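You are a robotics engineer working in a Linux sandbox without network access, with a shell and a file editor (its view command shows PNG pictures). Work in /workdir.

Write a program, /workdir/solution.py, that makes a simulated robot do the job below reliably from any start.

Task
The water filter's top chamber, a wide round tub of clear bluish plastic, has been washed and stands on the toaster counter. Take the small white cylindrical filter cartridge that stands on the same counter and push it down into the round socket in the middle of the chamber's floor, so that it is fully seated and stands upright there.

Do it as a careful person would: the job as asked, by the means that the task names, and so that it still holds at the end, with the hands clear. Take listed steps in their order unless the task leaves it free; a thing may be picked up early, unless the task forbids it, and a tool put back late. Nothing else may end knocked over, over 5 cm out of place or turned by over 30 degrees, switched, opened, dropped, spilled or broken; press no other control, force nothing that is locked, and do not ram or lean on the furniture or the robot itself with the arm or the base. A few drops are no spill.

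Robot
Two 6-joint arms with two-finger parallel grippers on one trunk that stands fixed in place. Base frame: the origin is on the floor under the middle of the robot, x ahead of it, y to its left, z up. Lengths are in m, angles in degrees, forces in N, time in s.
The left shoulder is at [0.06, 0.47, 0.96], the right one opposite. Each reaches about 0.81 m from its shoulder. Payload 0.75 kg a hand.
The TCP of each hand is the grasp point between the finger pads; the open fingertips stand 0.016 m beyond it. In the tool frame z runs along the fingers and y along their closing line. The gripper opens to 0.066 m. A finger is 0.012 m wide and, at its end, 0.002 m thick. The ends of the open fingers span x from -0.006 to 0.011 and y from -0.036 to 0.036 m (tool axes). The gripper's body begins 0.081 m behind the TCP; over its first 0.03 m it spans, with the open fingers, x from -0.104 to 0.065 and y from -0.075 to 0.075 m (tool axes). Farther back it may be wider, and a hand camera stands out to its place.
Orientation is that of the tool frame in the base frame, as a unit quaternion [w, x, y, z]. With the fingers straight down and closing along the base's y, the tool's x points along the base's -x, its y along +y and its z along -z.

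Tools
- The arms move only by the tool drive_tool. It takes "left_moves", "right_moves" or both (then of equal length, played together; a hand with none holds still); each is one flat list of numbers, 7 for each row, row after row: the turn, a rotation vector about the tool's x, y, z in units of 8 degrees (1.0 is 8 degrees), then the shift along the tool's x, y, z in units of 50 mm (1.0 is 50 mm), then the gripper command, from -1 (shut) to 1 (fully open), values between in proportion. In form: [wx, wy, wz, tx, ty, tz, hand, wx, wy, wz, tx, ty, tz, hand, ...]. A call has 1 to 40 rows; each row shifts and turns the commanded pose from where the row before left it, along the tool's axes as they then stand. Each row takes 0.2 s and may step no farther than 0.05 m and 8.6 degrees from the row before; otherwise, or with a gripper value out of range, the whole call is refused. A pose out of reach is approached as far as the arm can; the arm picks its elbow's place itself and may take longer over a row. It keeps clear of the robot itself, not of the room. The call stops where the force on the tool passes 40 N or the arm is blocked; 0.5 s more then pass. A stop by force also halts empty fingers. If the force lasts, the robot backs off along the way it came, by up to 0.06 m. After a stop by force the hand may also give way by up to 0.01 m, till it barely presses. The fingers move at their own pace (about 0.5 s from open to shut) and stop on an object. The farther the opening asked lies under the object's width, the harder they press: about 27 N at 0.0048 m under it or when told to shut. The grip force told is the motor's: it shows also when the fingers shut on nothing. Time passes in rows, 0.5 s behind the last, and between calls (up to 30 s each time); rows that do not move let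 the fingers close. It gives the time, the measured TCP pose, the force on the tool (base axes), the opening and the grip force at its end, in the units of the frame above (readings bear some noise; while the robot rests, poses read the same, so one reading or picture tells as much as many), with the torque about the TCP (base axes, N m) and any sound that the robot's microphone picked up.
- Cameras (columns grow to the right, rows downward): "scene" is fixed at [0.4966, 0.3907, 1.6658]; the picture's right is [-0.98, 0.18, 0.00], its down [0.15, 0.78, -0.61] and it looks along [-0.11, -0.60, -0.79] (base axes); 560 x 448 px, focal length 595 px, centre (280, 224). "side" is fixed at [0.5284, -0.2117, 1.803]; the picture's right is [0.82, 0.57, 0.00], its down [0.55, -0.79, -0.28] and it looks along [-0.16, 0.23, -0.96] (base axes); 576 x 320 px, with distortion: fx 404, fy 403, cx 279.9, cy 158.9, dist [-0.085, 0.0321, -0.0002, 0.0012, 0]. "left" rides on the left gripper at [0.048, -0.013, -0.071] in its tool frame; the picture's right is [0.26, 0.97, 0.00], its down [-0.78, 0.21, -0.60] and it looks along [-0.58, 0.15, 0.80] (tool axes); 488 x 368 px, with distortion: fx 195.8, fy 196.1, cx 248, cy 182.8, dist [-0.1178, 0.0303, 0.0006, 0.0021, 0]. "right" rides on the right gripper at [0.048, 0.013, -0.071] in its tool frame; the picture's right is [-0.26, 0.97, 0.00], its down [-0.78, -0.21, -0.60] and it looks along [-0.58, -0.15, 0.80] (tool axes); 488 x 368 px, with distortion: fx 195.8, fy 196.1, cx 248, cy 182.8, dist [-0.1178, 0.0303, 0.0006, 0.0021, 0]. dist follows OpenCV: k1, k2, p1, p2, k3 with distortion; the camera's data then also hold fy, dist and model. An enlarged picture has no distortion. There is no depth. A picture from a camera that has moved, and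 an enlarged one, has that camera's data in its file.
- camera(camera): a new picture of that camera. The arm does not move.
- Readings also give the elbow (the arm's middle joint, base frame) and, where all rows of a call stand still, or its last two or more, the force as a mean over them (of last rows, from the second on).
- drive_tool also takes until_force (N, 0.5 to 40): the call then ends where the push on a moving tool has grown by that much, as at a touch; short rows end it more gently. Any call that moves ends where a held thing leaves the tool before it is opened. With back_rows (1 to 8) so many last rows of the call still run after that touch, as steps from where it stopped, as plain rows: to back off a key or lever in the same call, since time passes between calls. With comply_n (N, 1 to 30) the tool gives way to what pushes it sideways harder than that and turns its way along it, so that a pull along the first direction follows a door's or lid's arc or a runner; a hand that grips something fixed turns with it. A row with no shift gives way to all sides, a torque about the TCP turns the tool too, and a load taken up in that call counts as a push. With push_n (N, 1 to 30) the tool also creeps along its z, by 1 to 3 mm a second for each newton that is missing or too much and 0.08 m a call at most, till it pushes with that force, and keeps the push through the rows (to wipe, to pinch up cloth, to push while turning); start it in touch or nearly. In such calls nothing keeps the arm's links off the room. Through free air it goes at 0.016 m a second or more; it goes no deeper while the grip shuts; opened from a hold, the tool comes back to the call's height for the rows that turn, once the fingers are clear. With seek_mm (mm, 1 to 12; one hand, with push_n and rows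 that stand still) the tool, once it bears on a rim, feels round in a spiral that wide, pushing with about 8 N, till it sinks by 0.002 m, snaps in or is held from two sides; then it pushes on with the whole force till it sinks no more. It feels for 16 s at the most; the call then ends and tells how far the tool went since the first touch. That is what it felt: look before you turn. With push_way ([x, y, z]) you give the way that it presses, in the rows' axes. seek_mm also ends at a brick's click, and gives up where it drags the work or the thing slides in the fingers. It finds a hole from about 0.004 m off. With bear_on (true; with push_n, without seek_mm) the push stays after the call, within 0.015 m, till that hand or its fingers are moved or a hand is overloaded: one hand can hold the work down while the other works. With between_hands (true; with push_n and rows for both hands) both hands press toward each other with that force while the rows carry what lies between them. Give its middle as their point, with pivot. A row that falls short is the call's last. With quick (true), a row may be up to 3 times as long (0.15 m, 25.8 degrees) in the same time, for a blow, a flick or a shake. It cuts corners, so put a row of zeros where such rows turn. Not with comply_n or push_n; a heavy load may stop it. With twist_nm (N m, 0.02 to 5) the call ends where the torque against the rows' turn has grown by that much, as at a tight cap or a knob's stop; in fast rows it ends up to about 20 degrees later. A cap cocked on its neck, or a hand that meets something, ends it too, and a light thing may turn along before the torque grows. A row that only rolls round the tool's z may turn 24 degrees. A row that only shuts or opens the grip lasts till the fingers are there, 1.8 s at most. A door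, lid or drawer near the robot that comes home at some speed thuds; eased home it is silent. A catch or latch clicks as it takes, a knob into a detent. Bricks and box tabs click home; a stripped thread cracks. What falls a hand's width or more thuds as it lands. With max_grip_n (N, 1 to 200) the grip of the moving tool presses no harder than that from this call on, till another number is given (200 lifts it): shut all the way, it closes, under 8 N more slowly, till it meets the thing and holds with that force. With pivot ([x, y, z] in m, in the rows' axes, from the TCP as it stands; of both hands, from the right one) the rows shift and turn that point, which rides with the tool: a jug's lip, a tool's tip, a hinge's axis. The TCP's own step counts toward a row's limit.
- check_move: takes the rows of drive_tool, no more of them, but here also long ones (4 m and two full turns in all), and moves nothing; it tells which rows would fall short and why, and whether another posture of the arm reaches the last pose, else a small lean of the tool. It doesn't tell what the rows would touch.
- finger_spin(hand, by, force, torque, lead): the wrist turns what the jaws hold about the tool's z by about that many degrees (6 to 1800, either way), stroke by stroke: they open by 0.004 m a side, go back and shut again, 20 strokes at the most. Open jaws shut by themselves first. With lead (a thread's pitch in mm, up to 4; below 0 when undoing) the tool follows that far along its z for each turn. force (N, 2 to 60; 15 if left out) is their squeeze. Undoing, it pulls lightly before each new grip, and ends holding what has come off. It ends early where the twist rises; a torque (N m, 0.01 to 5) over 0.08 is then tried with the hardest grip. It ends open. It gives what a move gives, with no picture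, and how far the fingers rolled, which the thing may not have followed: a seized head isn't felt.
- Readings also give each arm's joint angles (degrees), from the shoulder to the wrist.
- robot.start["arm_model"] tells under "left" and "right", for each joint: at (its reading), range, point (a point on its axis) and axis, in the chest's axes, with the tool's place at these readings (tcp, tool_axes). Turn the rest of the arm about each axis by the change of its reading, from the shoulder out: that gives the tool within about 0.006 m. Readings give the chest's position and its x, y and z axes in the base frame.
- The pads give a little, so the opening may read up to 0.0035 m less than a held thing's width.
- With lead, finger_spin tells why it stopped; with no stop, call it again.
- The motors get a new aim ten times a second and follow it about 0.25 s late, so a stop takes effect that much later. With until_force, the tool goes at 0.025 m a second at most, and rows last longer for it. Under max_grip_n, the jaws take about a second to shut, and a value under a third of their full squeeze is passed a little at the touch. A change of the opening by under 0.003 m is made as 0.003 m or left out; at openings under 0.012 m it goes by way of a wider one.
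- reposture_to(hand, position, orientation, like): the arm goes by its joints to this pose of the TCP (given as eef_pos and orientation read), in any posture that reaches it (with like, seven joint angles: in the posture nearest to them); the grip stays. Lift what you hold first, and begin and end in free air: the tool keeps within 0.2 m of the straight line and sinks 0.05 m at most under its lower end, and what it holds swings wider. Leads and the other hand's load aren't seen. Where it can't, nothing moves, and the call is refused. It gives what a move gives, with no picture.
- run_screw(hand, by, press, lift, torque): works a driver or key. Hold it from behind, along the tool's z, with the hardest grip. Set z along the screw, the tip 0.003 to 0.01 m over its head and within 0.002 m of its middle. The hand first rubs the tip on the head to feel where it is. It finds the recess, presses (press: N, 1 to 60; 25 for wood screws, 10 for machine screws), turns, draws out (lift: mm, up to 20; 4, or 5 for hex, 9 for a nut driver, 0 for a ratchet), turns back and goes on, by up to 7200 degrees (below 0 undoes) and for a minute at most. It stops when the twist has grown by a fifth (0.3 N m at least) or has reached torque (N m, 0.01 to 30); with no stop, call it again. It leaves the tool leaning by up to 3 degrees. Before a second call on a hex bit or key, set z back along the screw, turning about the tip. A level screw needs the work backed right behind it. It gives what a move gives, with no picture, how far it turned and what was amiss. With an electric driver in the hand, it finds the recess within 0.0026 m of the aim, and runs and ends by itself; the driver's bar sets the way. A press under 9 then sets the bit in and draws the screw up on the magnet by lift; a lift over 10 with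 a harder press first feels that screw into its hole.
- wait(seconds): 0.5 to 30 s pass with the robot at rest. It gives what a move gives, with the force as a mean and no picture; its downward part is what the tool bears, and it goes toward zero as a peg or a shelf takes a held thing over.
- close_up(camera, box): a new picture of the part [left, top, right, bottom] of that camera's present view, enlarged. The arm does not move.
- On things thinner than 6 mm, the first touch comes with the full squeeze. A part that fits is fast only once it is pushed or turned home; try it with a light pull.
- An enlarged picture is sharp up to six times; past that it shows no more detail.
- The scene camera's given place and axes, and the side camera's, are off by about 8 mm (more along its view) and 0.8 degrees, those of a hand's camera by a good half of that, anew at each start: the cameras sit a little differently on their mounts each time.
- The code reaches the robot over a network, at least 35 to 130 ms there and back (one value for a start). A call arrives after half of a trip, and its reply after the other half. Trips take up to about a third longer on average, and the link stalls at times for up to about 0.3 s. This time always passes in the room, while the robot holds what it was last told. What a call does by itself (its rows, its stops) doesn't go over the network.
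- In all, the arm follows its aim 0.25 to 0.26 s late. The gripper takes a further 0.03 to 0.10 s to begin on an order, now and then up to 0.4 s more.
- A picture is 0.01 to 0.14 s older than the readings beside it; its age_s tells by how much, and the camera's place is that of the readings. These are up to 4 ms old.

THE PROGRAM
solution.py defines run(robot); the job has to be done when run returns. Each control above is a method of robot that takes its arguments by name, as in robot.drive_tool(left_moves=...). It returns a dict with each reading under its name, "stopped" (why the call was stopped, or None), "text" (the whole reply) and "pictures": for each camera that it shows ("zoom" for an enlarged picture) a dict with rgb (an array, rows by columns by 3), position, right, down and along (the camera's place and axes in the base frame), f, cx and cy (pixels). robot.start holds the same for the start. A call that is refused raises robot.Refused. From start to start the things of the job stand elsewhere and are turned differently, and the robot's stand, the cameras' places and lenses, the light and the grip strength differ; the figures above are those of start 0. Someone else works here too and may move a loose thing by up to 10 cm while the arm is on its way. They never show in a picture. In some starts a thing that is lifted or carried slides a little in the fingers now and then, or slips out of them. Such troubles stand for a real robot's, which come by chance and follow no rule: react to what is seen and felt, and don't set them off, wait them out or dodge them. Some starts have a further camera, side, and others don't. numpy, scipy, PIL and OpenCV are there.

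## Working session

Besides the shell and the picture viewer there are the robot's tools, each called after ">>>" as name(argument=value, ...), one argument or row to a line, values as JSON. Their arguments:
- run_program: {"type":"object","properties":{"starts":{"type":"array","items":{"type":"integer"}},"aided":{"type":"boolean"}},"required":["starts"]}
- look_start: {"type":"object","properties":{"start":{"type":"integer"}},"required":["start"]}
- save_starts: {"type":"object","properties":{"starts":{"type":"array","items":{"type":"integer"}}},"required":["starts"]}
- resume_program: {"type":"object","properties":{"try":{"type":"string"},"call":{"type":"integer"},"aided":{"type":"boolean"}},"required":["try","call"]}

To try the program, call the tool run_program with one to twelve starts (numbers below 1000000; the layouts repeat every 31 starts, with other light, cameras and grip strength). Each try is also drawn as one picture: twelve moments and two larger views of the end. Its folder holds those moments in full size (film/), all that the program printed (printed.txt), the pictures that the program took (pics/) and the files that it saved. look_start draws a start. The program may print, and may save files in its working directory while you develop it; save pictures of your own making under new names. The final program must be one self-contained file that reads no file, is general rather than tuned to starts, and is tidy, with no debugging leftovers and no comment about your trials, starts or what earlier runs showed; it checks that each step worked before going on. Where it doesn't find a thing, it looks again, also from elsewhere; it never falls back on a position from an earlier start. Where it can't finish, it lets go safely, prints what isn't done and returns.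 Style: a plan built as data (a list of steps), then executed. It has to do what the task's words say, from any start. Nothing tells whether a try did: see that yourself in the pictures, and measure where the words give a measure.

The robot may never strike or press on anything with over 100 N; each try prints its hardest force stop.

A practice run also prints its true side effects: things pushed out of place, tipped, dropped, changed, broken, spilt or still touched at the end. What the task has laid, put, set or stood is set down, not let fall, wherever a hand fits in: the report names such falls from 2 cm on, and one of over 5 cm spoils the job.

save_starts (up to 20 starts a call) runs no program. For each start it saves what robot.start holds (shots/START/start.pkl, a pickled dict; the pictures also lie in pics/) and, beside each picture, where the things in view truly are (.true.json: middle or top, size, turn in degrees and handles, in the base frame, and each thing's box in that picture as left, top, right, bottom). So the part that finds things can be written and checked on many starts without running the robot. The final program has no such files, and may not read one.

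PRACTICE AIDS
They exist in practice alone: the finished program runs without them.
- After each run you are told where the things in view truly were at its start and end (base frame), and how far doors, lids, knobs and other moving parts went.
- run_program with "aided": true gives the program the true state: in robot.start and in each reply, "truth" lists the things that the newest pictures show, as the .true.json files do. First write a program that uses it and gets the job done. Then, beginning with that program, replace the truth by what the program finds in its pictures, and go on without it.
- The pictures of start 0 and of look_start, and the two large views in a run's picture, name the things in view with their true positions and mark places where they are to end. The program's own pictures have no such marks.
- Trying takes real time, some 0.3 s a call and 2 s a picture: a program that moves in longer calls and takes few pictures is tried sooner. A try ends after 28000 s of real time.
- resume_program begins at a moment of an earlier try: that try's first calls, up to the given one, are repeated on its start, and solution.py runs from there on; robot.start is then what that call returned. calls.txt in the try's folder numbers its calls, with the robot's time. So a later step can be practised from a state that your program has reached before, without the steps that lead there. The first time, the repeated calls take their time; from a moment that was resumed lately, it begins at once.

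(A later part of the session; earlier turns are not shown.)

View /workdir/m_side.png

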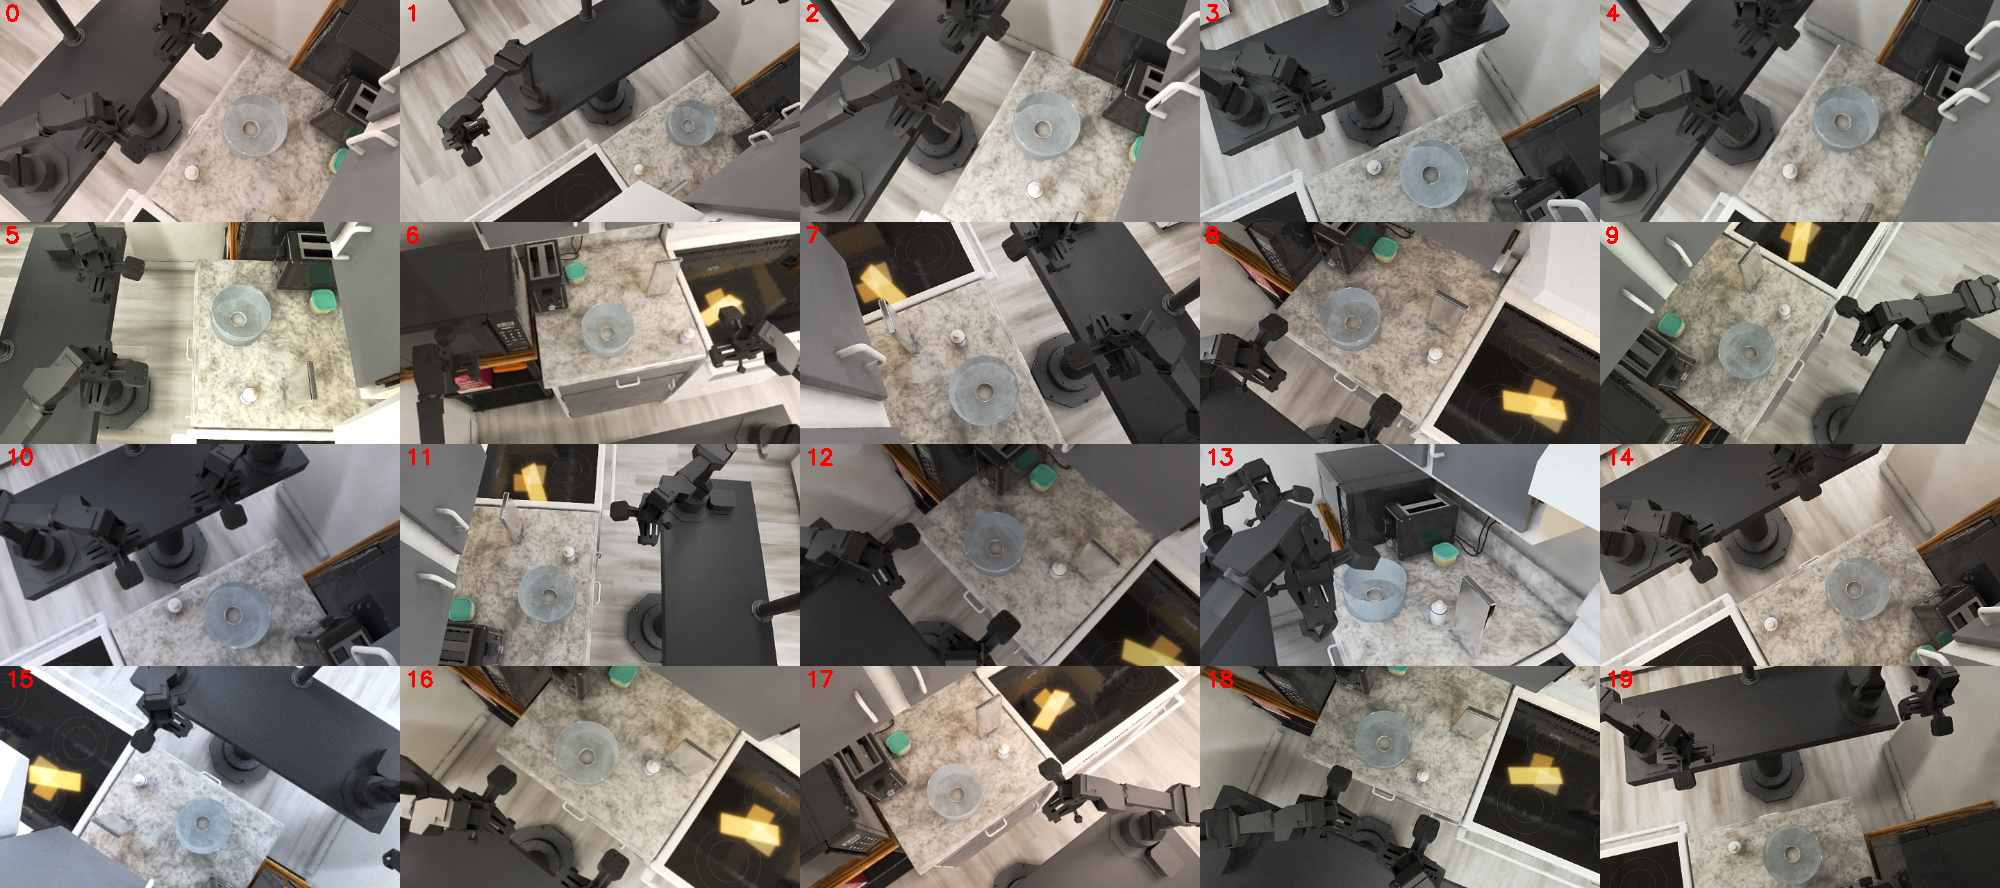

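```bash
cd /workdir; mkdir -p dev; cat > dev/base.py <<'E'
import numpy as np, pickle
from scipy.spatial.transform import Rotation as Rot
np.set_printoptions(precision=4,suppress=True,linewidth=200)
DOWN=np.diag([-1.,1.,-1.])
def quat(q): return Rot.from_quat([q[1],q[2],q[3],q[0]]).as_matrix()
def pose(r,h): return np.array(r[h+'_eef_pos']),quat(r[h+'_orientation'])
def rows(p0,R0,p1,R1,g,step=0.04,turn=7.):
    rv=Rot.from_matrix(R0.T@R1).as_rotvec()
    n=int(max(1,np.ceil(np.linalg.norm(p1-p0)/step),np.ceil(np.degrees(np.linalg.norm(rv))/turn)))
    out=[];R=R0
    for i in range(n):
        out+=list(np.degrees(rv/n)/8)+list(R.T@((p1-p0)/n)/0.05)+[g]
        R=R@Rot.from_rotvec(rv/n).as_matrix()
    return [float(x) for x in out]
def project(pic,P):
    d=np.asarray(P)-pic['position'];z=d@pic['along'];x=d@pic['right']/z;y=d@pic['down']/z
    if 'dist' in pic:
        k1,k2,p1,p2,k3=pic['dist'];r2=x*x+y*y;s=1+k1*r2+k2*r2**2+k3*r2**3
        x,y=x*s+2*p1*x*y+p2*(r2+2*x*x),y*s+p1*(r2+2*y*y)+2*p2*x*y
    return np.stack([pic['cx']+pic['f']*x,pic['cy']+pic.get('fy',pic['f'])*y],-1)
def truth(r,name):
    t=r['truth']
    if isinstance(t,dict): t=t.get('things',t)
    for x in t:
        if x['name']==name: return x
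def show(tag,r,h='right'):
    p,R=pose(r,h)
    print(tag,'t',r['time'],p,np.degrees(Rot.from_matrix(R@DOWN.T).as_rotvec()).round(2),'F',r[h+'_contact_force'],'T',r[h+'_wrist_torque'],'w',r[h+'_gripper_width'],r[h+'_gripper_force'],r['stopped'],list(r.get('pictures',{})))
E
cat dev/base.py > solution.py; cat >> solution.py <<'E'
def run(robot):
    r=robot.start
    print(r['truth'])
    c=np.array(truth(r,'new filter cartridge')['centre']);s=np.array(truth(r,'filter cartridge socket')['top'])
    for cam in ('scene','side'):
        pic=r['pictures'][cam]
        for P in (c,s):
            u,v=project(pic,P)
            z=robot.close_up(camera=cam,box=[int(u-40),int(v-40),int(u+40),int(v+40)])
            print(z['text']);print({k:(v.shape if k=='rgb' else v) for k,v in z['pictures']['zoom'].items()})
    h='right'
    p,R=pose(r,h)
    for i in range(3):
        r=robot.drive_tool(right_moves=[0,0,0,0,0,0,1]);show('zero',r)
    print(r['text']); print(r.keys())
    for tgt in (c+[-0.05,0,0.19],c+[0,0,0.15],c+[0,0,0.10],c+[0,0,0.06],c+[0,0,0.19],s+[0,0,0.22],s+[0,0,0.16],s+[0,0,0.12],s+[0,0,0.08],s+[0,0,0.22]):
        r=robot.drive_tool(right_moves=rows(p,R,tgt,DOWN,1));p,R=tgt,DOWN
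        show('cmd %s'%tgt,r)
        if tgt[1]<-0.1 and tgt[2]>1.13 and tgt[0]>c[0]-0.01:
            pl,Rl=pose(r,'left')
            r=robot.drive_tool(left_moves=rows(pl,Rl,np.array([0.3,0.35,1.16]),DOWN,1))
        robot.camera(camera='right')
        if tgt[2]<1.05:
            robot.close_up(camera='right',box=[164,100,324,260])
E
```

```text
(no output)
```

>>> run_program(
  starts=[0],
  aided=true,
)

```text
start 0: the program ran to its end; ended at 19 s after 32 calls; force stops 4, the hardest at 40 N; side effects: none; picture: runs/002_start0/film.png
truly, at the start (base frame, m): new filter cartridge middle [0.488, -0.163, 0.947], turned -91.0 degrees; filter cartridge socket top [0.56, 0.06, 0.918], turned 180.0 degrees; filter top chamber middle [0.56, 0.06, 0.955], turned 180.0 degrees
truly, at the end (base frame, m): new filter cartridge middle [0.489, -0.163, 0.947], turned -91.0 degrees; filter cartridge socket top [0.56, 0.06, 0.918], turned 180.0 degrees; filter top chamber middle [0.56, 0.06, 0.955], turned 180.0 degrees; microwave popcorn button middle [0.58, 0.427, 1.045], slid to -0.0 (shut 0.0, open 0.002); microwave one minute button middle [0.58, 0.427, 1.021], slid to -0.0 (shut 0.0, open 0.002); microwave four minute button middle [0.58, 0.427, 0.998], slid to -0.0 (shut 0.0, open 0.002); cutlery drawer middle [0.629, 0.002, 0.75], slid to 0.0 (shut 0.0, open 0.417); microwave door release button middle [0.58, 0.401, 0.895], slid to -0.0 (shut 0.0, open 0.002); toaster cancel button middle [0.701, 0.216, 0.995], slid to -0.0 (shut 0.0, open 0.002); toaster shade dial middle [0.697, 0.252, 0.96], turned to 100.0 degrees (shut 0.0, open 200.0)
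truly, parts that move: cutlery drawer slides from 0 (shut) to 417 (open) mm: 0 at the start, 0 to 0 on the way, 0 at the end; toaster cancel button slides from 0 (shut) to 2 (open) mm: -0 at the start, -0 to -0 on the way, -0 at the end; microwave popcorn button slides from 0 (shut) to 2 (open) mm: -0 at the start, -0 to -0 on the way, -0 at the end; microwave one minute button slides from 0 (shut) to 2 (open) mm: -0 at the start, -0 to -0 on the way, -0 at the end; microwave four minute button slides from 0 (shut) to 2 (open) mm: -0 at the start, -0 to -0 on the way, -0 at the end; microwave door release button slides from 0 (shut) to 2 (open) mm: -0 at the start, -0 to -0 on the way, -0 at the end; toaster shade dial turns from 0 (shut) to 200 (open) degrees: 100 at the start, 100 to 100 on the way, 100 at the end
120.0, -220.0]
chest position: [0.0, -0.0, 0.9602]
chest axes: [[1.0, 0.0, 0.0], [0.0, 1.0, 0.0], [0.0, 0.0, 1.0]]
dict_keys(['stopped', 'text', 'time', 'left_eef_pos', 'left_orientation', 'left_contact_force', 'left_mean force', 'left_wrist_torque', 'left_gripper_width', 'left_gripper_force', 'left_joint angles', 'left_elbow', 'right_eef_pos', 'right_orientation', 'right_contact_force', 'right_mean force', 'right_wrist_torque', 'right_gripper_width', 'right_gripper_force', 'right_joint angles', 'right_elbow', "right joints allow a turn about the tool's z of", 'chest position', 'chest axes', 'truth', 'pictures'])
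cmd [ 0.438 -0.163  1.137] t 4.6 [ 0.435  -0.1556  1.1439] [ 4.24 -5.05 -0.11] F [3.5, 1.6, -2.9] T [1.91, -2.28, 0.03] w 0.066 0.0 stopped in row 4 (right hand): the force on the tool passed its limit at 40 N (the readings are from after the stop); the commanded pose is now the measured one []
cmd [ 0.488 -0.163  1.097] t 5.7 [ 0.4441 -0.152   1.1275] [ 3.55 -4.24  0.  ] F [20.0, 16.2, 12.0] T [-0.05, 0.25, 0.11] w 0.066 0.0 stopped in row 2 (right hand): the force on the tool passed its limit at 40 N (the readings are from after the stop); the commanded pose is now the measured one []
cmd [ 0.488 -0.163  1.047] t 6.8 [ 0.4484 -0.1478  1.0817] [ 3.78 -4.58 -0.11] F [23.8, 18.6, 11.5] T [-0.11, 0.22, -0.01] w 0.066 0.0 None []
cmd [ 0.488 -0.163  1.007] t 8.0 [ 0.4519 -0.1446  1.0435] [ 4.13 -4.93  0.  ] F [21.9, 18.1, 9.1] T [-0.18, 0.29, 0.02] w 0.066 0.1 None []
cmd [ 0.488 -0.163  1.137] t 9.4 [ 0.4379 -0.1561  1.1549] [ 5.62 -6.77 -0.11] F [-10.5, -10.2, -8.4] T [0.14, -0.07, 0.08] w 0.066 0.2 None []
cmd [0.56  0.06  1.138] t 13.4 [ 0.4552 -0.1413  1.118 ] [ 4.59 -5.62 -0.11] F [13.2, 9.9, 7.1] T [-0.11, 0.14, 0.0] w 0.066 0.0 stopped in row 1 (right hand): the force on the tool passed its limit at 40 N (the readings are from after the stop); the commanded pose is now the measured one []
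cmd [0.56  0.06  1.078] t 14.5 [ 0.461  -0.1356  1.0427] [ 2.87 -3.44  0.11] F [23.7, 19.9, 10.0] T [-0.21, 0.12, -0.02] w 0.066 0.1 None []
cmd [0.56  0.06  1.038] t 15.7 [ 0.4647 -0.1329  1.0075] [ 3.55 -4.13  0.  ] F [21.9, 19.4, 7.0] T [-0.26, 0.2, -0.01] w 0.066 0.1 None []
cmd [0.56  0.06  0.998] t 16.9 [ 0.4657 -0.1318  0.9856] [ 4.47 -5.39 -0.11] F [11.6, 11.2, 16.7] T [-0.72, 0.4, -0.06] w 0.066 0.1 None []
cmd [0.56  0.06  1.138] t 18.5 [ 0.4524 -0.1442  1.1216] [ 4.82 -5.73 -0.23] F [-18.1, -14.4, -12.4] T [0.02, -0.11, -0.07] w 0.066 0.0 None []
```

```bash
cd /workdir; ls runs/002_start0 runs/002_start0/*/; cat runs/002_start0/calls.txt | cut -c1-200; cut -c1-700 runs/002_start0/printed.txt | head -70
```

```text
runs/002_start0:
calls.txt
film
film.png
pics
printed.txt
solution.py

runs/002_start0/film/:
00_0s.png
01_0s.png
02_6s.png
03_6s.png
04_6s.png
05_12s.png
06_12s.png
07_18s.png
08_18s.png
09_18s.png
10_19s.png
11_19s.png

runs/002_start0/pics/:
000_left.json
000_left.png
000_right.json
000_right.png
000_scene.json
000_scene.png
000_side.json
000_side.png
001_zoom.json
001_zoom.png
002_zoom.json
002_zoom.png
003_zoom.json
003_zoom.png
004_zoom.json
004_zoom.png
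009_right.json
009_right.png
012_right.json
012_right.png
014_right.json
014_right.png
015_zoom.json
015_zoom.png
017_right.json
017_right.png
018_zoom.json
018_zoom.png
022_right.json
022_right.png
024_right.json
024_right.png
026_right.json
026_right.png
028_right.json
028_right.png
029_zoom.json
029_zoom.png
031_right.json
031_right.png
032_zoom.json
032_zoom.png
035_right.json
035_right.png
1 0.1 s close_up
2 0.2 s close_up
3 0.3 s close_up
4 0.4 s close_up
5 1.2 s drive_tool
6 2.0 s drive_tool
7 2.9 s drive_tool
8 4.6 s drive_tool
9 4.7 s camera
10 5.7 s drive_tool
11 5.8 s camera
12 6.8 s drive_tool
13 6.9 s camera
14 7.0 s close_up
15 8.0 s drive_tool
16 8.1 s camera
17 8.2 s close_up
18 9.4 s drive_tool
19 12.1 s drive_tool
20 12.2 s camera
21 13.4 s drive_tool
22 13.5 s camera
23 14.5 s drive_tool
24 14.6 s camera
25 15.7 s drive_tool
26 15.8 s camera
27 15.8 s close_up
28 16.9 s drive_tool
29 17.0 s camera
30 17.1 s close_up
31 18.5 s drive_tool
32 18.6 s camera
[{'name': 'new filter cartridge', 'centre': [0.488, -0.163, 0.947], 'size': [0.044, 0.044, 0.075], 'yaw': -91.0, 'tilt': 0, 'foot_top_z': [0.91, 0.985]}, {'name': 'filter cartridge socket', 'top': [0.56, 0.06, 0.918], 'size': [0.05, 0.05], 'yaw': 180.0}, {'name': 'filter top chamber', 'centre': [0.56, 0.06, 0.955], 'size': [0.192, 0.192, 0.09], 'yaw': 180.0, 'tilt': 0, 'foot_top_z': [0.91, 1.0]}]
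5.60 times; it has an f, cx and cy of its own
{'position': array([0.4966, 0.3907, 1.6658]), 'right': array([-0.9828,  0.1847,  0.    ]), 'down': array([ 0.1459,  0.7765, -0.6129]), 'along': array([-0.1132, -0.6024, -0.7901]), 'f': 3331.0, 'cx': 627.2, 'cy': 190.4, 'age_s': 0.095, 'rgb': (448, 560, 3)}
5.60 times; it has an f, cx and cy of its own
{'position': array([0.4966, 0.3907, 1.6658]), 'right': array([-0.9828,  0.1847,  0.    ]), 'down': array([ 0.1459,  0.7765, -0.6129]), 'along': array([-0.1132, -0.6024, -0.7901]), 'f': 3331.0, 'cx': 806.4, 'cy': -672.0, 'age_s': 0.104, 'rgb': (448, 560, 3)}
3.93 times; it has an f, cx and cy of its own
{'position': array([ 0.5284, -0.2117,  1.803 ]), 'right': array([0.8224, 0.5689, 0.    ]), 'down': array([ 0.5454, -0.7885, -0.2842]), 'along': array([-0.1617,  0.2337, -0.9588]), 'f': 1588.6, 'cx': 299.7, 'cy': -186.0, 'age_s': 0.089, 'rgb': (320, 576, 3)}
3.96 times; it has an f, cx and cy of its own
{'position': array([ 0.5284, -0.2117,  1.803 ]), 'right': array([0.8224, 0.5689, 0.    ]), 'down': array([ 0.5454, -0.7885, -0.2842]), 'along': array([-0.1617,  0.2337, -0.9588]), 'f': 1598.9, 'cx': -31.2, 'cy': 63.4, 'age_s': 0.099, 'rgb': (320, 576, 3)}
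zero t 1.2 [ 0.2879 -0.2064  1.1372] [-0.46  0.34  0.11] F [1.2, 1.4, 1.6] T [-0.14, 0.1, 0.01] w 0.066 0.1 None []
zero t 2.0 [ 0.2879 -0.2064  1.1371] [-0.46  0.34  0.11] F [1.0, 2.4, 1.7] T [-0.2, 0.06, 0.01] w 0.066 0.1 None []
zero t 2.9 [ 0.2879 -0.2064  1.1371] [-0.46  0.34  0.11] F [1.5, 1.0, 1.6] T [-0.2, 0.06, -0.05] w 0.066 0.1 None []
time: 2.9
left_eef_pos: [0.283, 0.067, 1.1356]
left_orientation: [-0.003, 0.001, 1.0, 0.006]
left_contact_force: [2.7, -3.2, 3.7]
left_mean force: [2.97, -4.19, 3.73]
left_wrist_torque: [0.08, 0.11, -0.03]
left_gripper_width: 0.066
left_gripper_force: 0.0
left_joint angles: [61.1, 29.5, 0.0, 31.8, -0.1, 119.4, 60.9]
left_elbow: [0.1572, 0.2951, 1.1919]
right_eef_pos: [0.2879, -0.2064, 1.1371]
right_orientation: [-0.003, -0.001, 1.0, -0.004]
right_contact_force: [1.5, 1.0, 1.6]
right_mean force: [1.03, 0.84, 1.58]
right_wrist_torque: [-0.2, 0.06, -0.05]
right_gripper_width: 0.066
right_gripper_force: 0.1
right_joint angles: [49.2, 0.2, 0.0, 74.9, 0.1, 105.4, 49.0]
right_elbow: [0.1, -0.4241, 1.26]
right joints allow a turn about the tool's z of: [120.0, -220.0]
chest position: [0.0, -0.0, 0.9602]
chest axes: [[1.0, 0.0, 0.0], [0.0, 1.0, 0.0], [0.0, 0.0, 1.0]]
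dict_keys(['stopped', 'text', 'time', 'left_eef_pos', 'left_orientation', 'left_contact_force', 'left_mean force', 'left_wrist_torque', 'left_gripper_width', 'left_gripper_force', 'left_joint angles', 'left_elbow', 'right_eef_pos', 'right_orientation', 'right_contact_force', 'right_mean force', 'right_wrist_torque', 'right_gripper_width', 'right_gripper_force', 'right_joint angles', 'right_elbow', "right joints allow a turn about the tool's z of", 'chest position', 'chest axes', 'truth', 'pictures'])
cmd [ 0.438 -0.163  1.137] t 4.6 [ 0.435  -0.1556  1.1439] [ 4.24 -5.05 -0.11] F [3.5, 1.6, -2.9] T [1.91, -2.28, 0.03] w 0.066 0.0 stopped in row 4 (right hand): the force on the tool passed its limit at 40 N (the readings are from after the stop); the commanded pose is now the measured one []
cmd [ 0.488 -0.163  1.097] t 5.7 [ 0.4441 -0.152   1.1275] [ 3.55 -4.24  0.  ] F [20.0, 16.2, 12.0] T [-0.05, 0.25, 0.11] w 0.066 0.0 stopped in row 2 (right hand): the force on the tool passed its limit at 40 N (the readings are from after the stop); the commanded pose is now the measured one []
cmd [ 0.488 -0.163  1.047] t 6.8 [ 0.4484 -0.1478  1.0817] [ 3.78 -4.58 -0.11] F [23.8, 18.6, 11.5] T [-0.11, 0.22, -0.01] w 0.066 0.0 None []
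cmd [ 0.488 -0.163  1.007] t 8.0 [ 0.4519 -0.1446  1.0435] [ 4.13 -4.93  0.  ] F [21.9, 18.1, 9.1] T [-0.18, 0.29, 0.02] w 0.066 0.1 None []
cmd [ 0.488 -0.163  1.137] t 9.4 [ 0.4379 -0.1561  1.1549] [ 5.62 -6.77 -0.11] F [-10.5, -10.2, -8.4] T [0.14, -0.07, 0.08] w 0.066 0.2 None []
cmd [0.56  0.06  1.138] t 13.4 [ 0.4552 -0.1413  1.118 ] [ 4.59 -5.62 -0.11] F [13.2, 9.9, 7.1] T [-0.11, 0.14, 0.0] w 0.066 0.0 stopped in row 1 (right hand): the force on the tool passed its limit at 40 N (the readings are from after the stop); the commanded pose is now the measured one []
cmd [0.56  0.06  1.078] t 14.5 [ 0.461  -0.1356  1.0427] [ 2.87 -3.44  0.11] F [23.7, 19.9, 10.0] T [-0.21, 0.12, -0.02] w 0.066 0.1 None []
cmd [0.56  0.06  1.038] t 15.7 [ 0.4647 -0.1329  1.0075] [ 3.55 -4.13  0.  ] F [21.9, 19.4, 7.0] T [-0.26, 0.2, -0.01] w 0.066 0.1 None []
cmd [0.56  0.06  0.998] t 16.9 [ 0.4657 -0.1318  0.9856] [ 4.47 -5.39 -0.11] F [11.6, 11.2, 16.7] T [-0.72, 0.4, -0.06] w 0.066 0.1 None []
cmd [0.56  0.06  1.138] t 18.5 [ 0.4524 -0.1442  1.1216] [ 4.82 -5.73 -0.23] F [-18.1, -14.4, -12.4] T [0.02, -0.11, -0.07] w 0.066 0.0 None []
```

View /workdir/runs/002_start0/film.png

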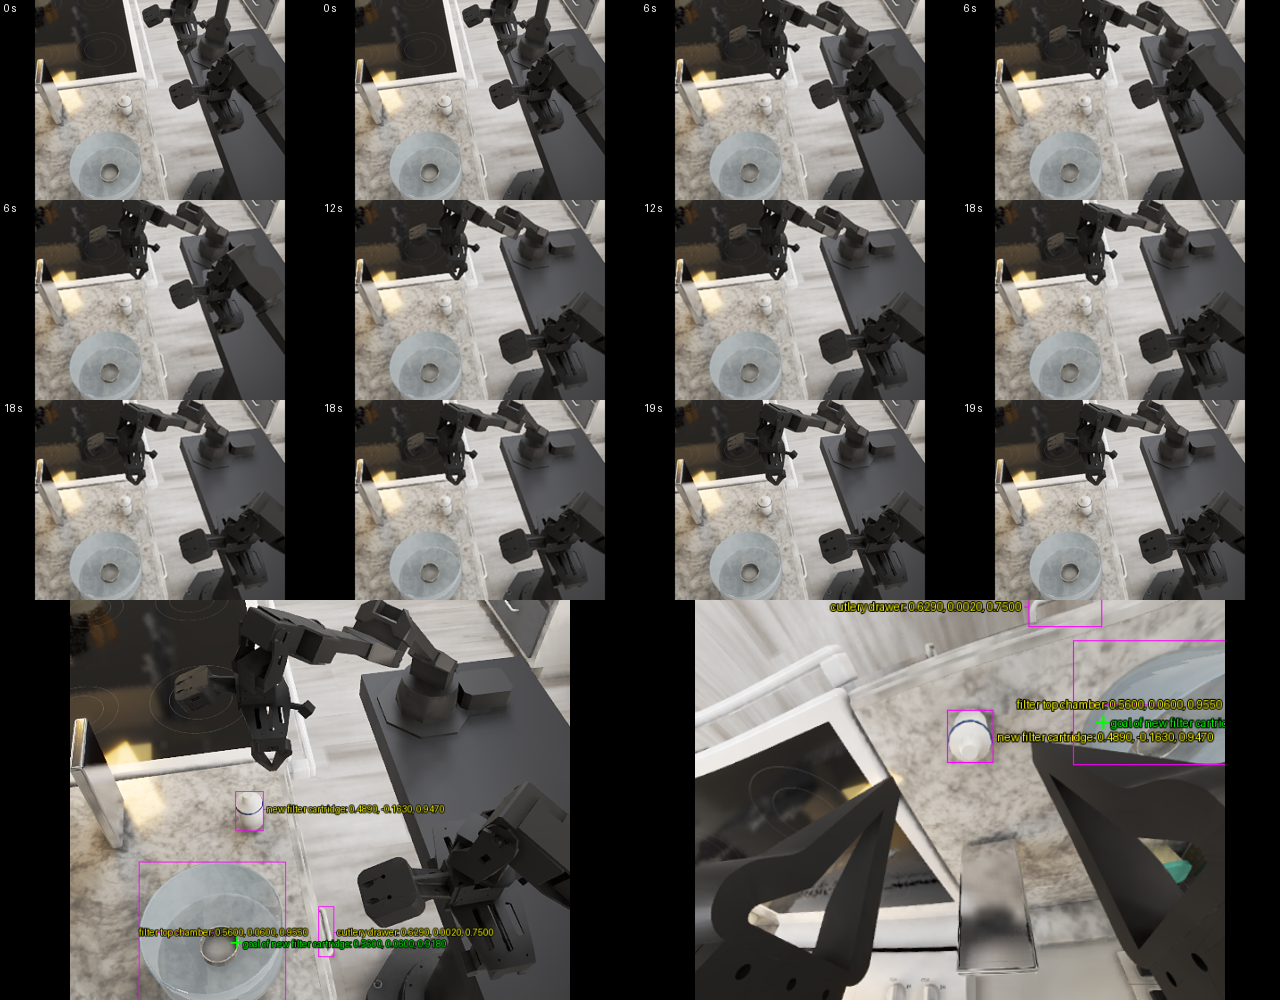

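```bash
cd /workdir; cat > dev/mont.py <<'E'
import sys,cv2,numpy as np
out=sys.argv[1];cols=int(sys.argv[2]);w=int(sys.argv[3]);ims=[]
for f in sys.argv[4:]:
    im=cv2.imread(f);im=cv2.resize(im,(w,int(w*im.shape[0]/im.shape[1])),interpolation=cv2.INTER_AREA if w<im.shape[1] else cv2.INTER_CUBIC);cv2.putText(im,'/'.join(f.split('/')[-3::2])[-34:-4],(3,14),0,0.45,(0,0,255),1);ims.append(im)
h=max(i.shape[0] for i in ims);ims=[np.pad(i,((0,h-i.shape[0]),(0,0),(0,0))) for i in ims]
while len(ims)%cols: ims.append(np.zeros_like(ims[0]))
cv2.imwrite(out,np.vstack([np.hstack(ims[i:i+cols]) for i in range(0,len(ims),cols)]))
E
P=runs/002_start0/pics; python3 dev/mont.py m.png 3 560 $P/001_zoom.png $P/002_zoom.png $P/003_zoom.png $P/004_zoom.png $P/017_right.png $P/031_right.png
```

```text
(no output)
```

View /workdir/m.png

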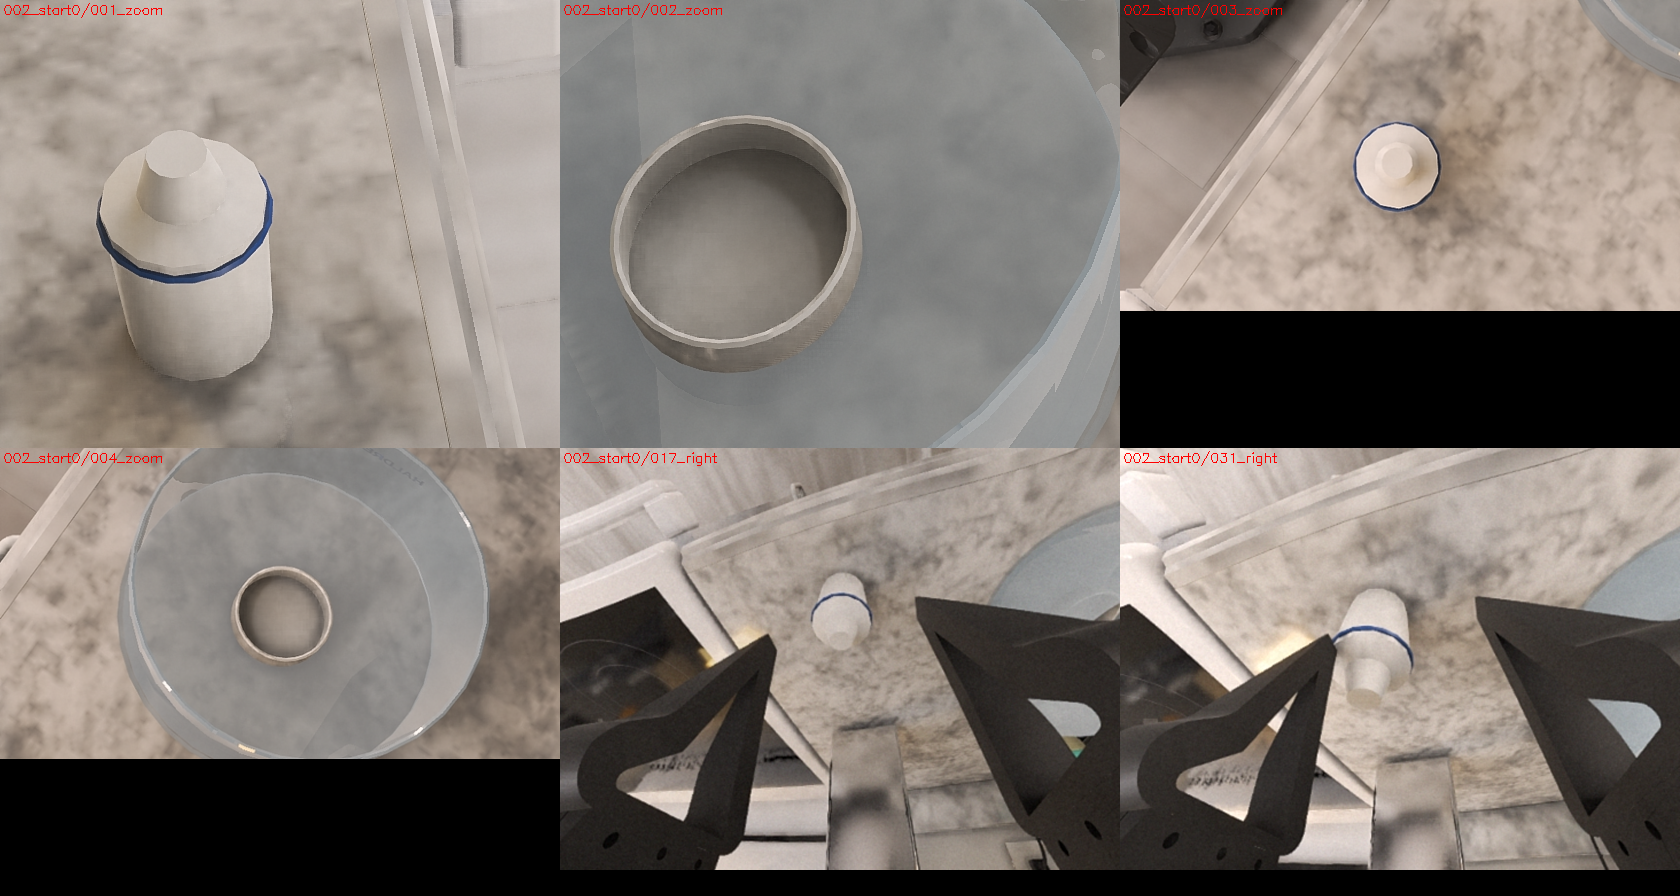

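```bash
cd /workdir; cat > dev/meas.py <<'E'
import json,numpy as np,cv2,sys
sys.path.insert(0,'dev');from base import *
from scipy.optimize import least_squares
def load(f):
    p=json.load(open(f+'.json'));p={k:(np.array(v) if isinstance(v,list) else v) for k,v in p.items()};p['rgb']=cv2.imread(f+'.png')[...,::-1].copy();return p
def circ(c,r,n=90):
    a=np.linspace(0,2*np.pi,n);return np.array(c)+r*np.stack([np.cos(a),np.sin(a),0*a],1)
def draw(p,circles,shift,k=2):
    im=cv2.resize(p['rgb'],None,fx=k,fy=k,interpolation=cv2.INTER_CUBIC)
    for c,r in circles:
        uv=(project(p,circ(c,r))+shift)*k
        for q in uv: cv2.circle(im,(int(q[0]),int(q[1])),1,(255,0,0),-1)
    return im
if __name__=='__main__':
    P='runs/002_start0/pics/'
    a=load(P+'001_zoom');b=load(P+'002_zoom')
    x,y=0.488,-0.163
    top=project(a,np.array([x,y,0.985]));sh=np.array([176,154])-top;print(sh)
    i1=draw(a,[((x,y,0.985),0.0075),((x,y,0.91),0.021),((x,y,0.962),0.0235),((x,y,0.971),0.011)],sh)
    x,y=0.56,0.06
    top=project(b,np.array([x,y,0.93]));sh=np.array([174,232])-top;print(sh)
    i2=draw(b,[((x,y,0.93),0.025),((x,y,0.93),0.0275),((x,y,0.914),0.0275),((x,y,0.914),0.025)],sh)
    cv2.imwrite('m.png',np.hstack([i1[150:850,100:700],i2[150:850,0:700]])[...,::-1])
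E
python3 dev/meas.py
```

```text
[-92.9995  16.8262]
[-100.9602   27.8129]
```

View /workdir/m.png

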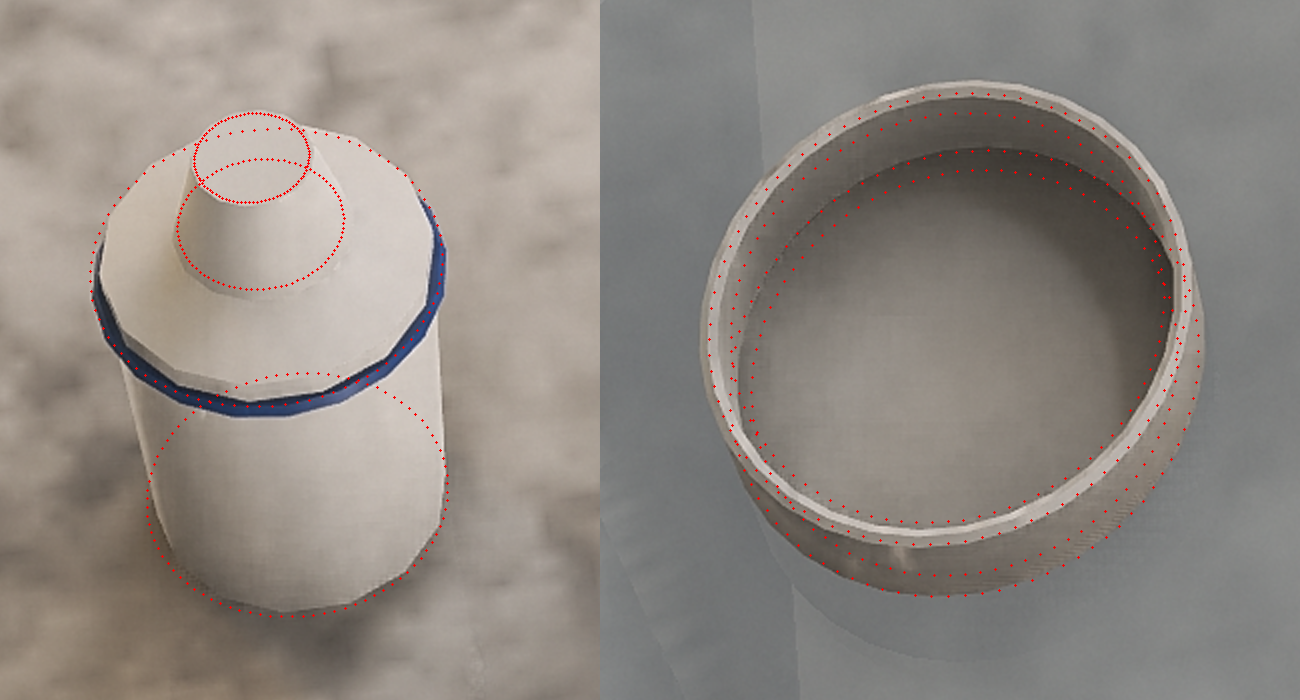

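```bash
cd /workdir; cat > dev/reach.py <<'E'
import pickle,json,numpy as np
def tilt(d,z,W):
    for th in range(0,91):
        t=np.radians(th)
        if np.hypot(d-0.2*np.sin(t),z-0.96+0.2*np.cos(t))<W: return th
    return 99
for s in range(20):
    T={x['name']:x for x in json.load(open(f'shots/{s}/pics/000_scene.true.json'))['things']}
    c=np.array(T['new filter cartridge']['centre']);k=np.array(T['filter cartridge socket']['top'])
    o=f'{s:2d} rel {(c-k)[:2].round(3)} '
    for h,y in (('L',.47),('R',-.47)):
        dc=np.hypot(c[0]-.06,c[1]-y);dk=np.hypot(k[0]-.06,k[1]-y)
        o+=f' | {h} cart {dc:.3f} {tilt(dc,.96,.585):2d} sock {dk:.3f} {tilt(dk,.965,.585):2d} {tilt(dk,.965,.597):2d} over {tilt(dk,1.06,.585):2d}'
    print(o)
E
python3 dev/reach.py
cat dev/base.py > solution.py; cat >> solution.py <<'E'
def run(robot):
    r=robot.start
    p,R=pose(r,'right')
    pl,Rl=pose(r,'left')
    r=robot.drive_tool(left_moves=rows(pl,Rl,np.array([0.3,0.45,1.16]),DOWN,1))
    def zoom(cam,P,w):
        pic=robot.start['pictures'][cam];u,v=project(pic,P);H,W=pic['rgb'].shape[:2];hh=w*H/W
        u=np.clip(u,w,W-w);v=np.clip(v,hh,H-hh)
        robot.close_up(camera=cam,box=[int(u-w),int(v-hh),int(u+w),int(v+hh)])
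    R1=Rot.from_euler('y',-90,degrees=True).as_matrix()@DOWN
    t=np.array([0.58,-0.05,1.12])
    for roll in (0,90,180):
        R2=R1@Rot.from_euler('z',-roll,degrees=True).as_matrix()
        m=rows(p,R,t,R2,1);print(robot.check_move(right_moves=m)['text'])
        r=robot.drive_tool(right_moves=m);p,R=t,R2;show('r',r);print(r['right_joint angles'])
        zoom('scene',t-R[:,2]*0.09,130);zoom('side',t-R[:,2]*0.09,130)
E
```

```text
 0 rel [-0.072 -0.223]  | L cart 0.764 68 sock 0.647 28 24 over 38 | R cart 0.527  0 sock 0.729 53 48 over 63
 1 rel [ 0.028 -0.291]  | L cart 0.918 99 sock 0.679 37 33 over 47 | R cart 0.561  4 sock 0.693 41 37 over 51
 2 rel [ 0.054 -0.18 ]  | L cart 0.846 99 sock 0.679 37 33 over 47 | R cart 0.630 23 sock 0.693 41 37 over 51
 3 rel [-0.092 -0.144]  | L cart 0.729 52 sock 0.679 37 33 over 47 | R cart 0.529  0 sock 0.693 41 37 over 51
 4 rel [-0.055 -0.22 ]  | L cart 0.771 72 sock 0.647 28 24 over 38 | R cart 0.542  0 sock 0.729 53 48 over 63
 5 rel [ 0.021 -0.265]  | L cart 0.881 99 sock 0.700 43 39 over 53 | R cart 0.696 41 sock 0.835 99 99 over 99
 6 rel [-0.074 -0.294]  | L cart 0.866 99 sock 0.679 37 33 over 47 | R cart 0.465  0 sock 0.693 41 37 over 51
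 7 rel [ 0.009 -0.181]  | L cart 0.819 99 sock 0.679 37 33 over 47 | R cart 0.590 12 sock 0.693 41 37 over 51
 8 rel [ 0.049 -0.285]  | L cart 0.886 99 sock 0.647 28 24 over 38 | R cart 0.601 15 sock 0.729 53 48 over 63
 9 rel [-0.022 -0.198]  | L cart 0.844 99 sock 0.717 49 44 over 58 | R cart 0.599 14 sock 0.730 53 49 over 63
10 rel [-0.107 -0.145]  | L cart 0.721 50 sock 0.679 37 33 over 47 | R cart 0.516  0 sock 0.693 41 37 over 51
11 rel [-0.055 -0.161]  | L cart 0.794 99 sock 0.717 49 44 over 58 | R cart 0.589 11 sock 0.730 53 49 over 63
12 rel [ 0.088 -0.193]  | L cart 0.879 99 sock 0.679 37 33 over 47 | R cart 0.654 29 sock 0.693 41 37 over 51
13 rel [ 0.131 -0.152]  | L cart 0.881 99 sock 0.680 37 33 over 47 | R cart 0.644 26 sock 0.622 21 18 over 32
14 rel [-0.041 -0.286]  | L cart 0.784 85 sock 0.631 23 20 over 34 | R cart 0.614 18 sock 0.836 99 99 over 99
15 rel [-0.012 -0.274]  | L cart 0.898 99 sock 0.680 37 33 over 47 | R cart 0.465  0 sock 0.622 21 18 over 32
16 rel [ 0.091 -0.186]  | L cart 0.876 99 sock 0.679 37 33 over 47 | R cart 0.660 31 sock 0.693 41 37 over 51
17 rel [ 0.036 -0.235]  | L cart 0.878 99 sock 0.679 37 33 over 47 | R cart 0.589 12 sock 0.693 41 37 over 51
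18 rel [-0.057 -0.167]  | L cart 0.727 52 sock 0.647 28 24 over 38 | R cart 0.573  7 sock 0.729 53 48 over 63
19 rel [-0.065 -0.184]  | L cart 0.806 99 sock 0.717 49 44 over 58 | R cart 0.568  6 sock 0.730 53 49 over 63
```

>>> run_program(
  starts=[0],
  aided=true,
)

```text
start 0: the program ran to its end; ended at 13 s after 13 calls; force stops 0; side effects: none; picture: runs/003_start0/film.png
truly, at the start (base frame, m): new filter cartridge middle [0.488, -0.163, 0.947], turned -91.0 degrees; filter cartridge socket top [0.56, 0.06, 0.918], turned 180.0 degrees; filter top chamber middle [0.56, 0.06, 0.955], turned 180.0 degrees
truly, at the end (base frame, m): new filter cartridge middle [0.488, -0.163, 0.947], turned -91.0 degrees; filter cartridge socket top [0.56, 0.06, 0.918], turned 180.0 degrees; filter top chamber middle [0.56, 0.06, 0.955], turned 180.0 degrees; microwave popcorn button middle [0.58, 0.427, 1.045], slid to -0.0 (shut 0.0, open 0.002); microwave one minute button middle [0.58, 0.427, 1.021], slid to -0.0 (shut 0.0, open 0.002); toaster cancel button middle [0.701, 0.216, 0.995], slid to -0.0 (shut 0.0, open 0.002); microwave four minute button middle [0.58, 0.427, 0.998], slid to -0.0 (shut 0.0, open 0.002); toaster shade dial middle [0.697, 0.252, 0.96], turned to 100.0 degrees (shut 0.0, open 200.0); lid middle [0.86, 0.132, 0.956], turned -175.0 degrees; toaster lever middle [0.787, 0.252, 1.027], slid to -0.0 (shut 0.0, open 0.055); microwave door middle [0.592, 0.644, 0.995], turned to 0.0 degrees (shut 0.0, open 92.0); cutlery drawer middle [0.629, 0.002, 0.75], slid to 0.0 (shut 0.0, open 0.417); small food tub middle [0.86, 0.132, 0.934], turned -175.0 degrees; microwave door release button middle [0.58, 0.401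, 0.895], slid to -0.0 (shut 0.0, open 0.002); toaster middle [0.825, 0.252, 1.001], turned -90.0 degrees
truly, parts that move: microwave popcorn button slides from 0 (shut) to 2 (open) mm: -0 at the start, -0 to -0 on the way, -0 at the end; microwave one minute button slides from 0 (shut) to 2 (open) mm: -0 at the start, -0 to -0 on the way, -0 at the end; microwave four minute button slides from 0 (shut) to 2 (open) mm: -0 at the start, -0 to -0 on the way, -0 at the end; microwave door turns from 0 (shut) to 92 (open) degrees: 0 at the start, 0 to 0 on the way, 0 at the end; microwave door release button slides from 0 (shut) to 2 (open) mm: -0 at the start, -0 to -0 on the way, -0 at the end; toaster cancel button slides from 0 (shut) to 2 (open) mm: -0 at the start, -0 to -0 on the way, -0 at the end; toaster shade dial turns from 0 (shut) to 200 (open) degrees: 100 at the start, 100 to 100 on the way, 100 at the end; toaster lever slides from 0 (shut) to 55 (open) mm: -0 at the start, -0 to -0 on the way, -0 at the end
every row is in reach
r t 5.9 [ 0.5774 -0.0509  1.1168] [ -0.13 -88.87  -0.25] F [-15.1, -17.5, -2.3] T [0.03, 0.05, -0.39] w 0.066 0.0 None []
[52.9, 37.4, 0.0, 60.6, -94.6, 53.4, 99.2]
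every row is in reach
r t 9.4 [ 0.5794 -0.049   1.1197] [-68.91 -69.05  69.19] F [-11.7, -14.1, -0.7] T [0.05, 0.04, -0.08] w 0.066 0.1 None []
[52.8, 38.0, 0.0, 59.5, -95.2, 53.3, 9.3]
every row is in reach
r t 12.9 [ 0.5797 -0.0489  1.12  ] [-126.61   -0.72  126.97] F [-1.2, 0.5, 3.0] T [0.13, 0.07, -0.23] w 0.066 0.1 None []
[52.8, 38.0, 0.0, 59.4, -95.4, 53.3, -80.0]
```

```bash
cd /workdir; python3 dev/mont.py m.png 3 620 runs/003_start0/pics/*zoom.png
```

```text
(no output)
```

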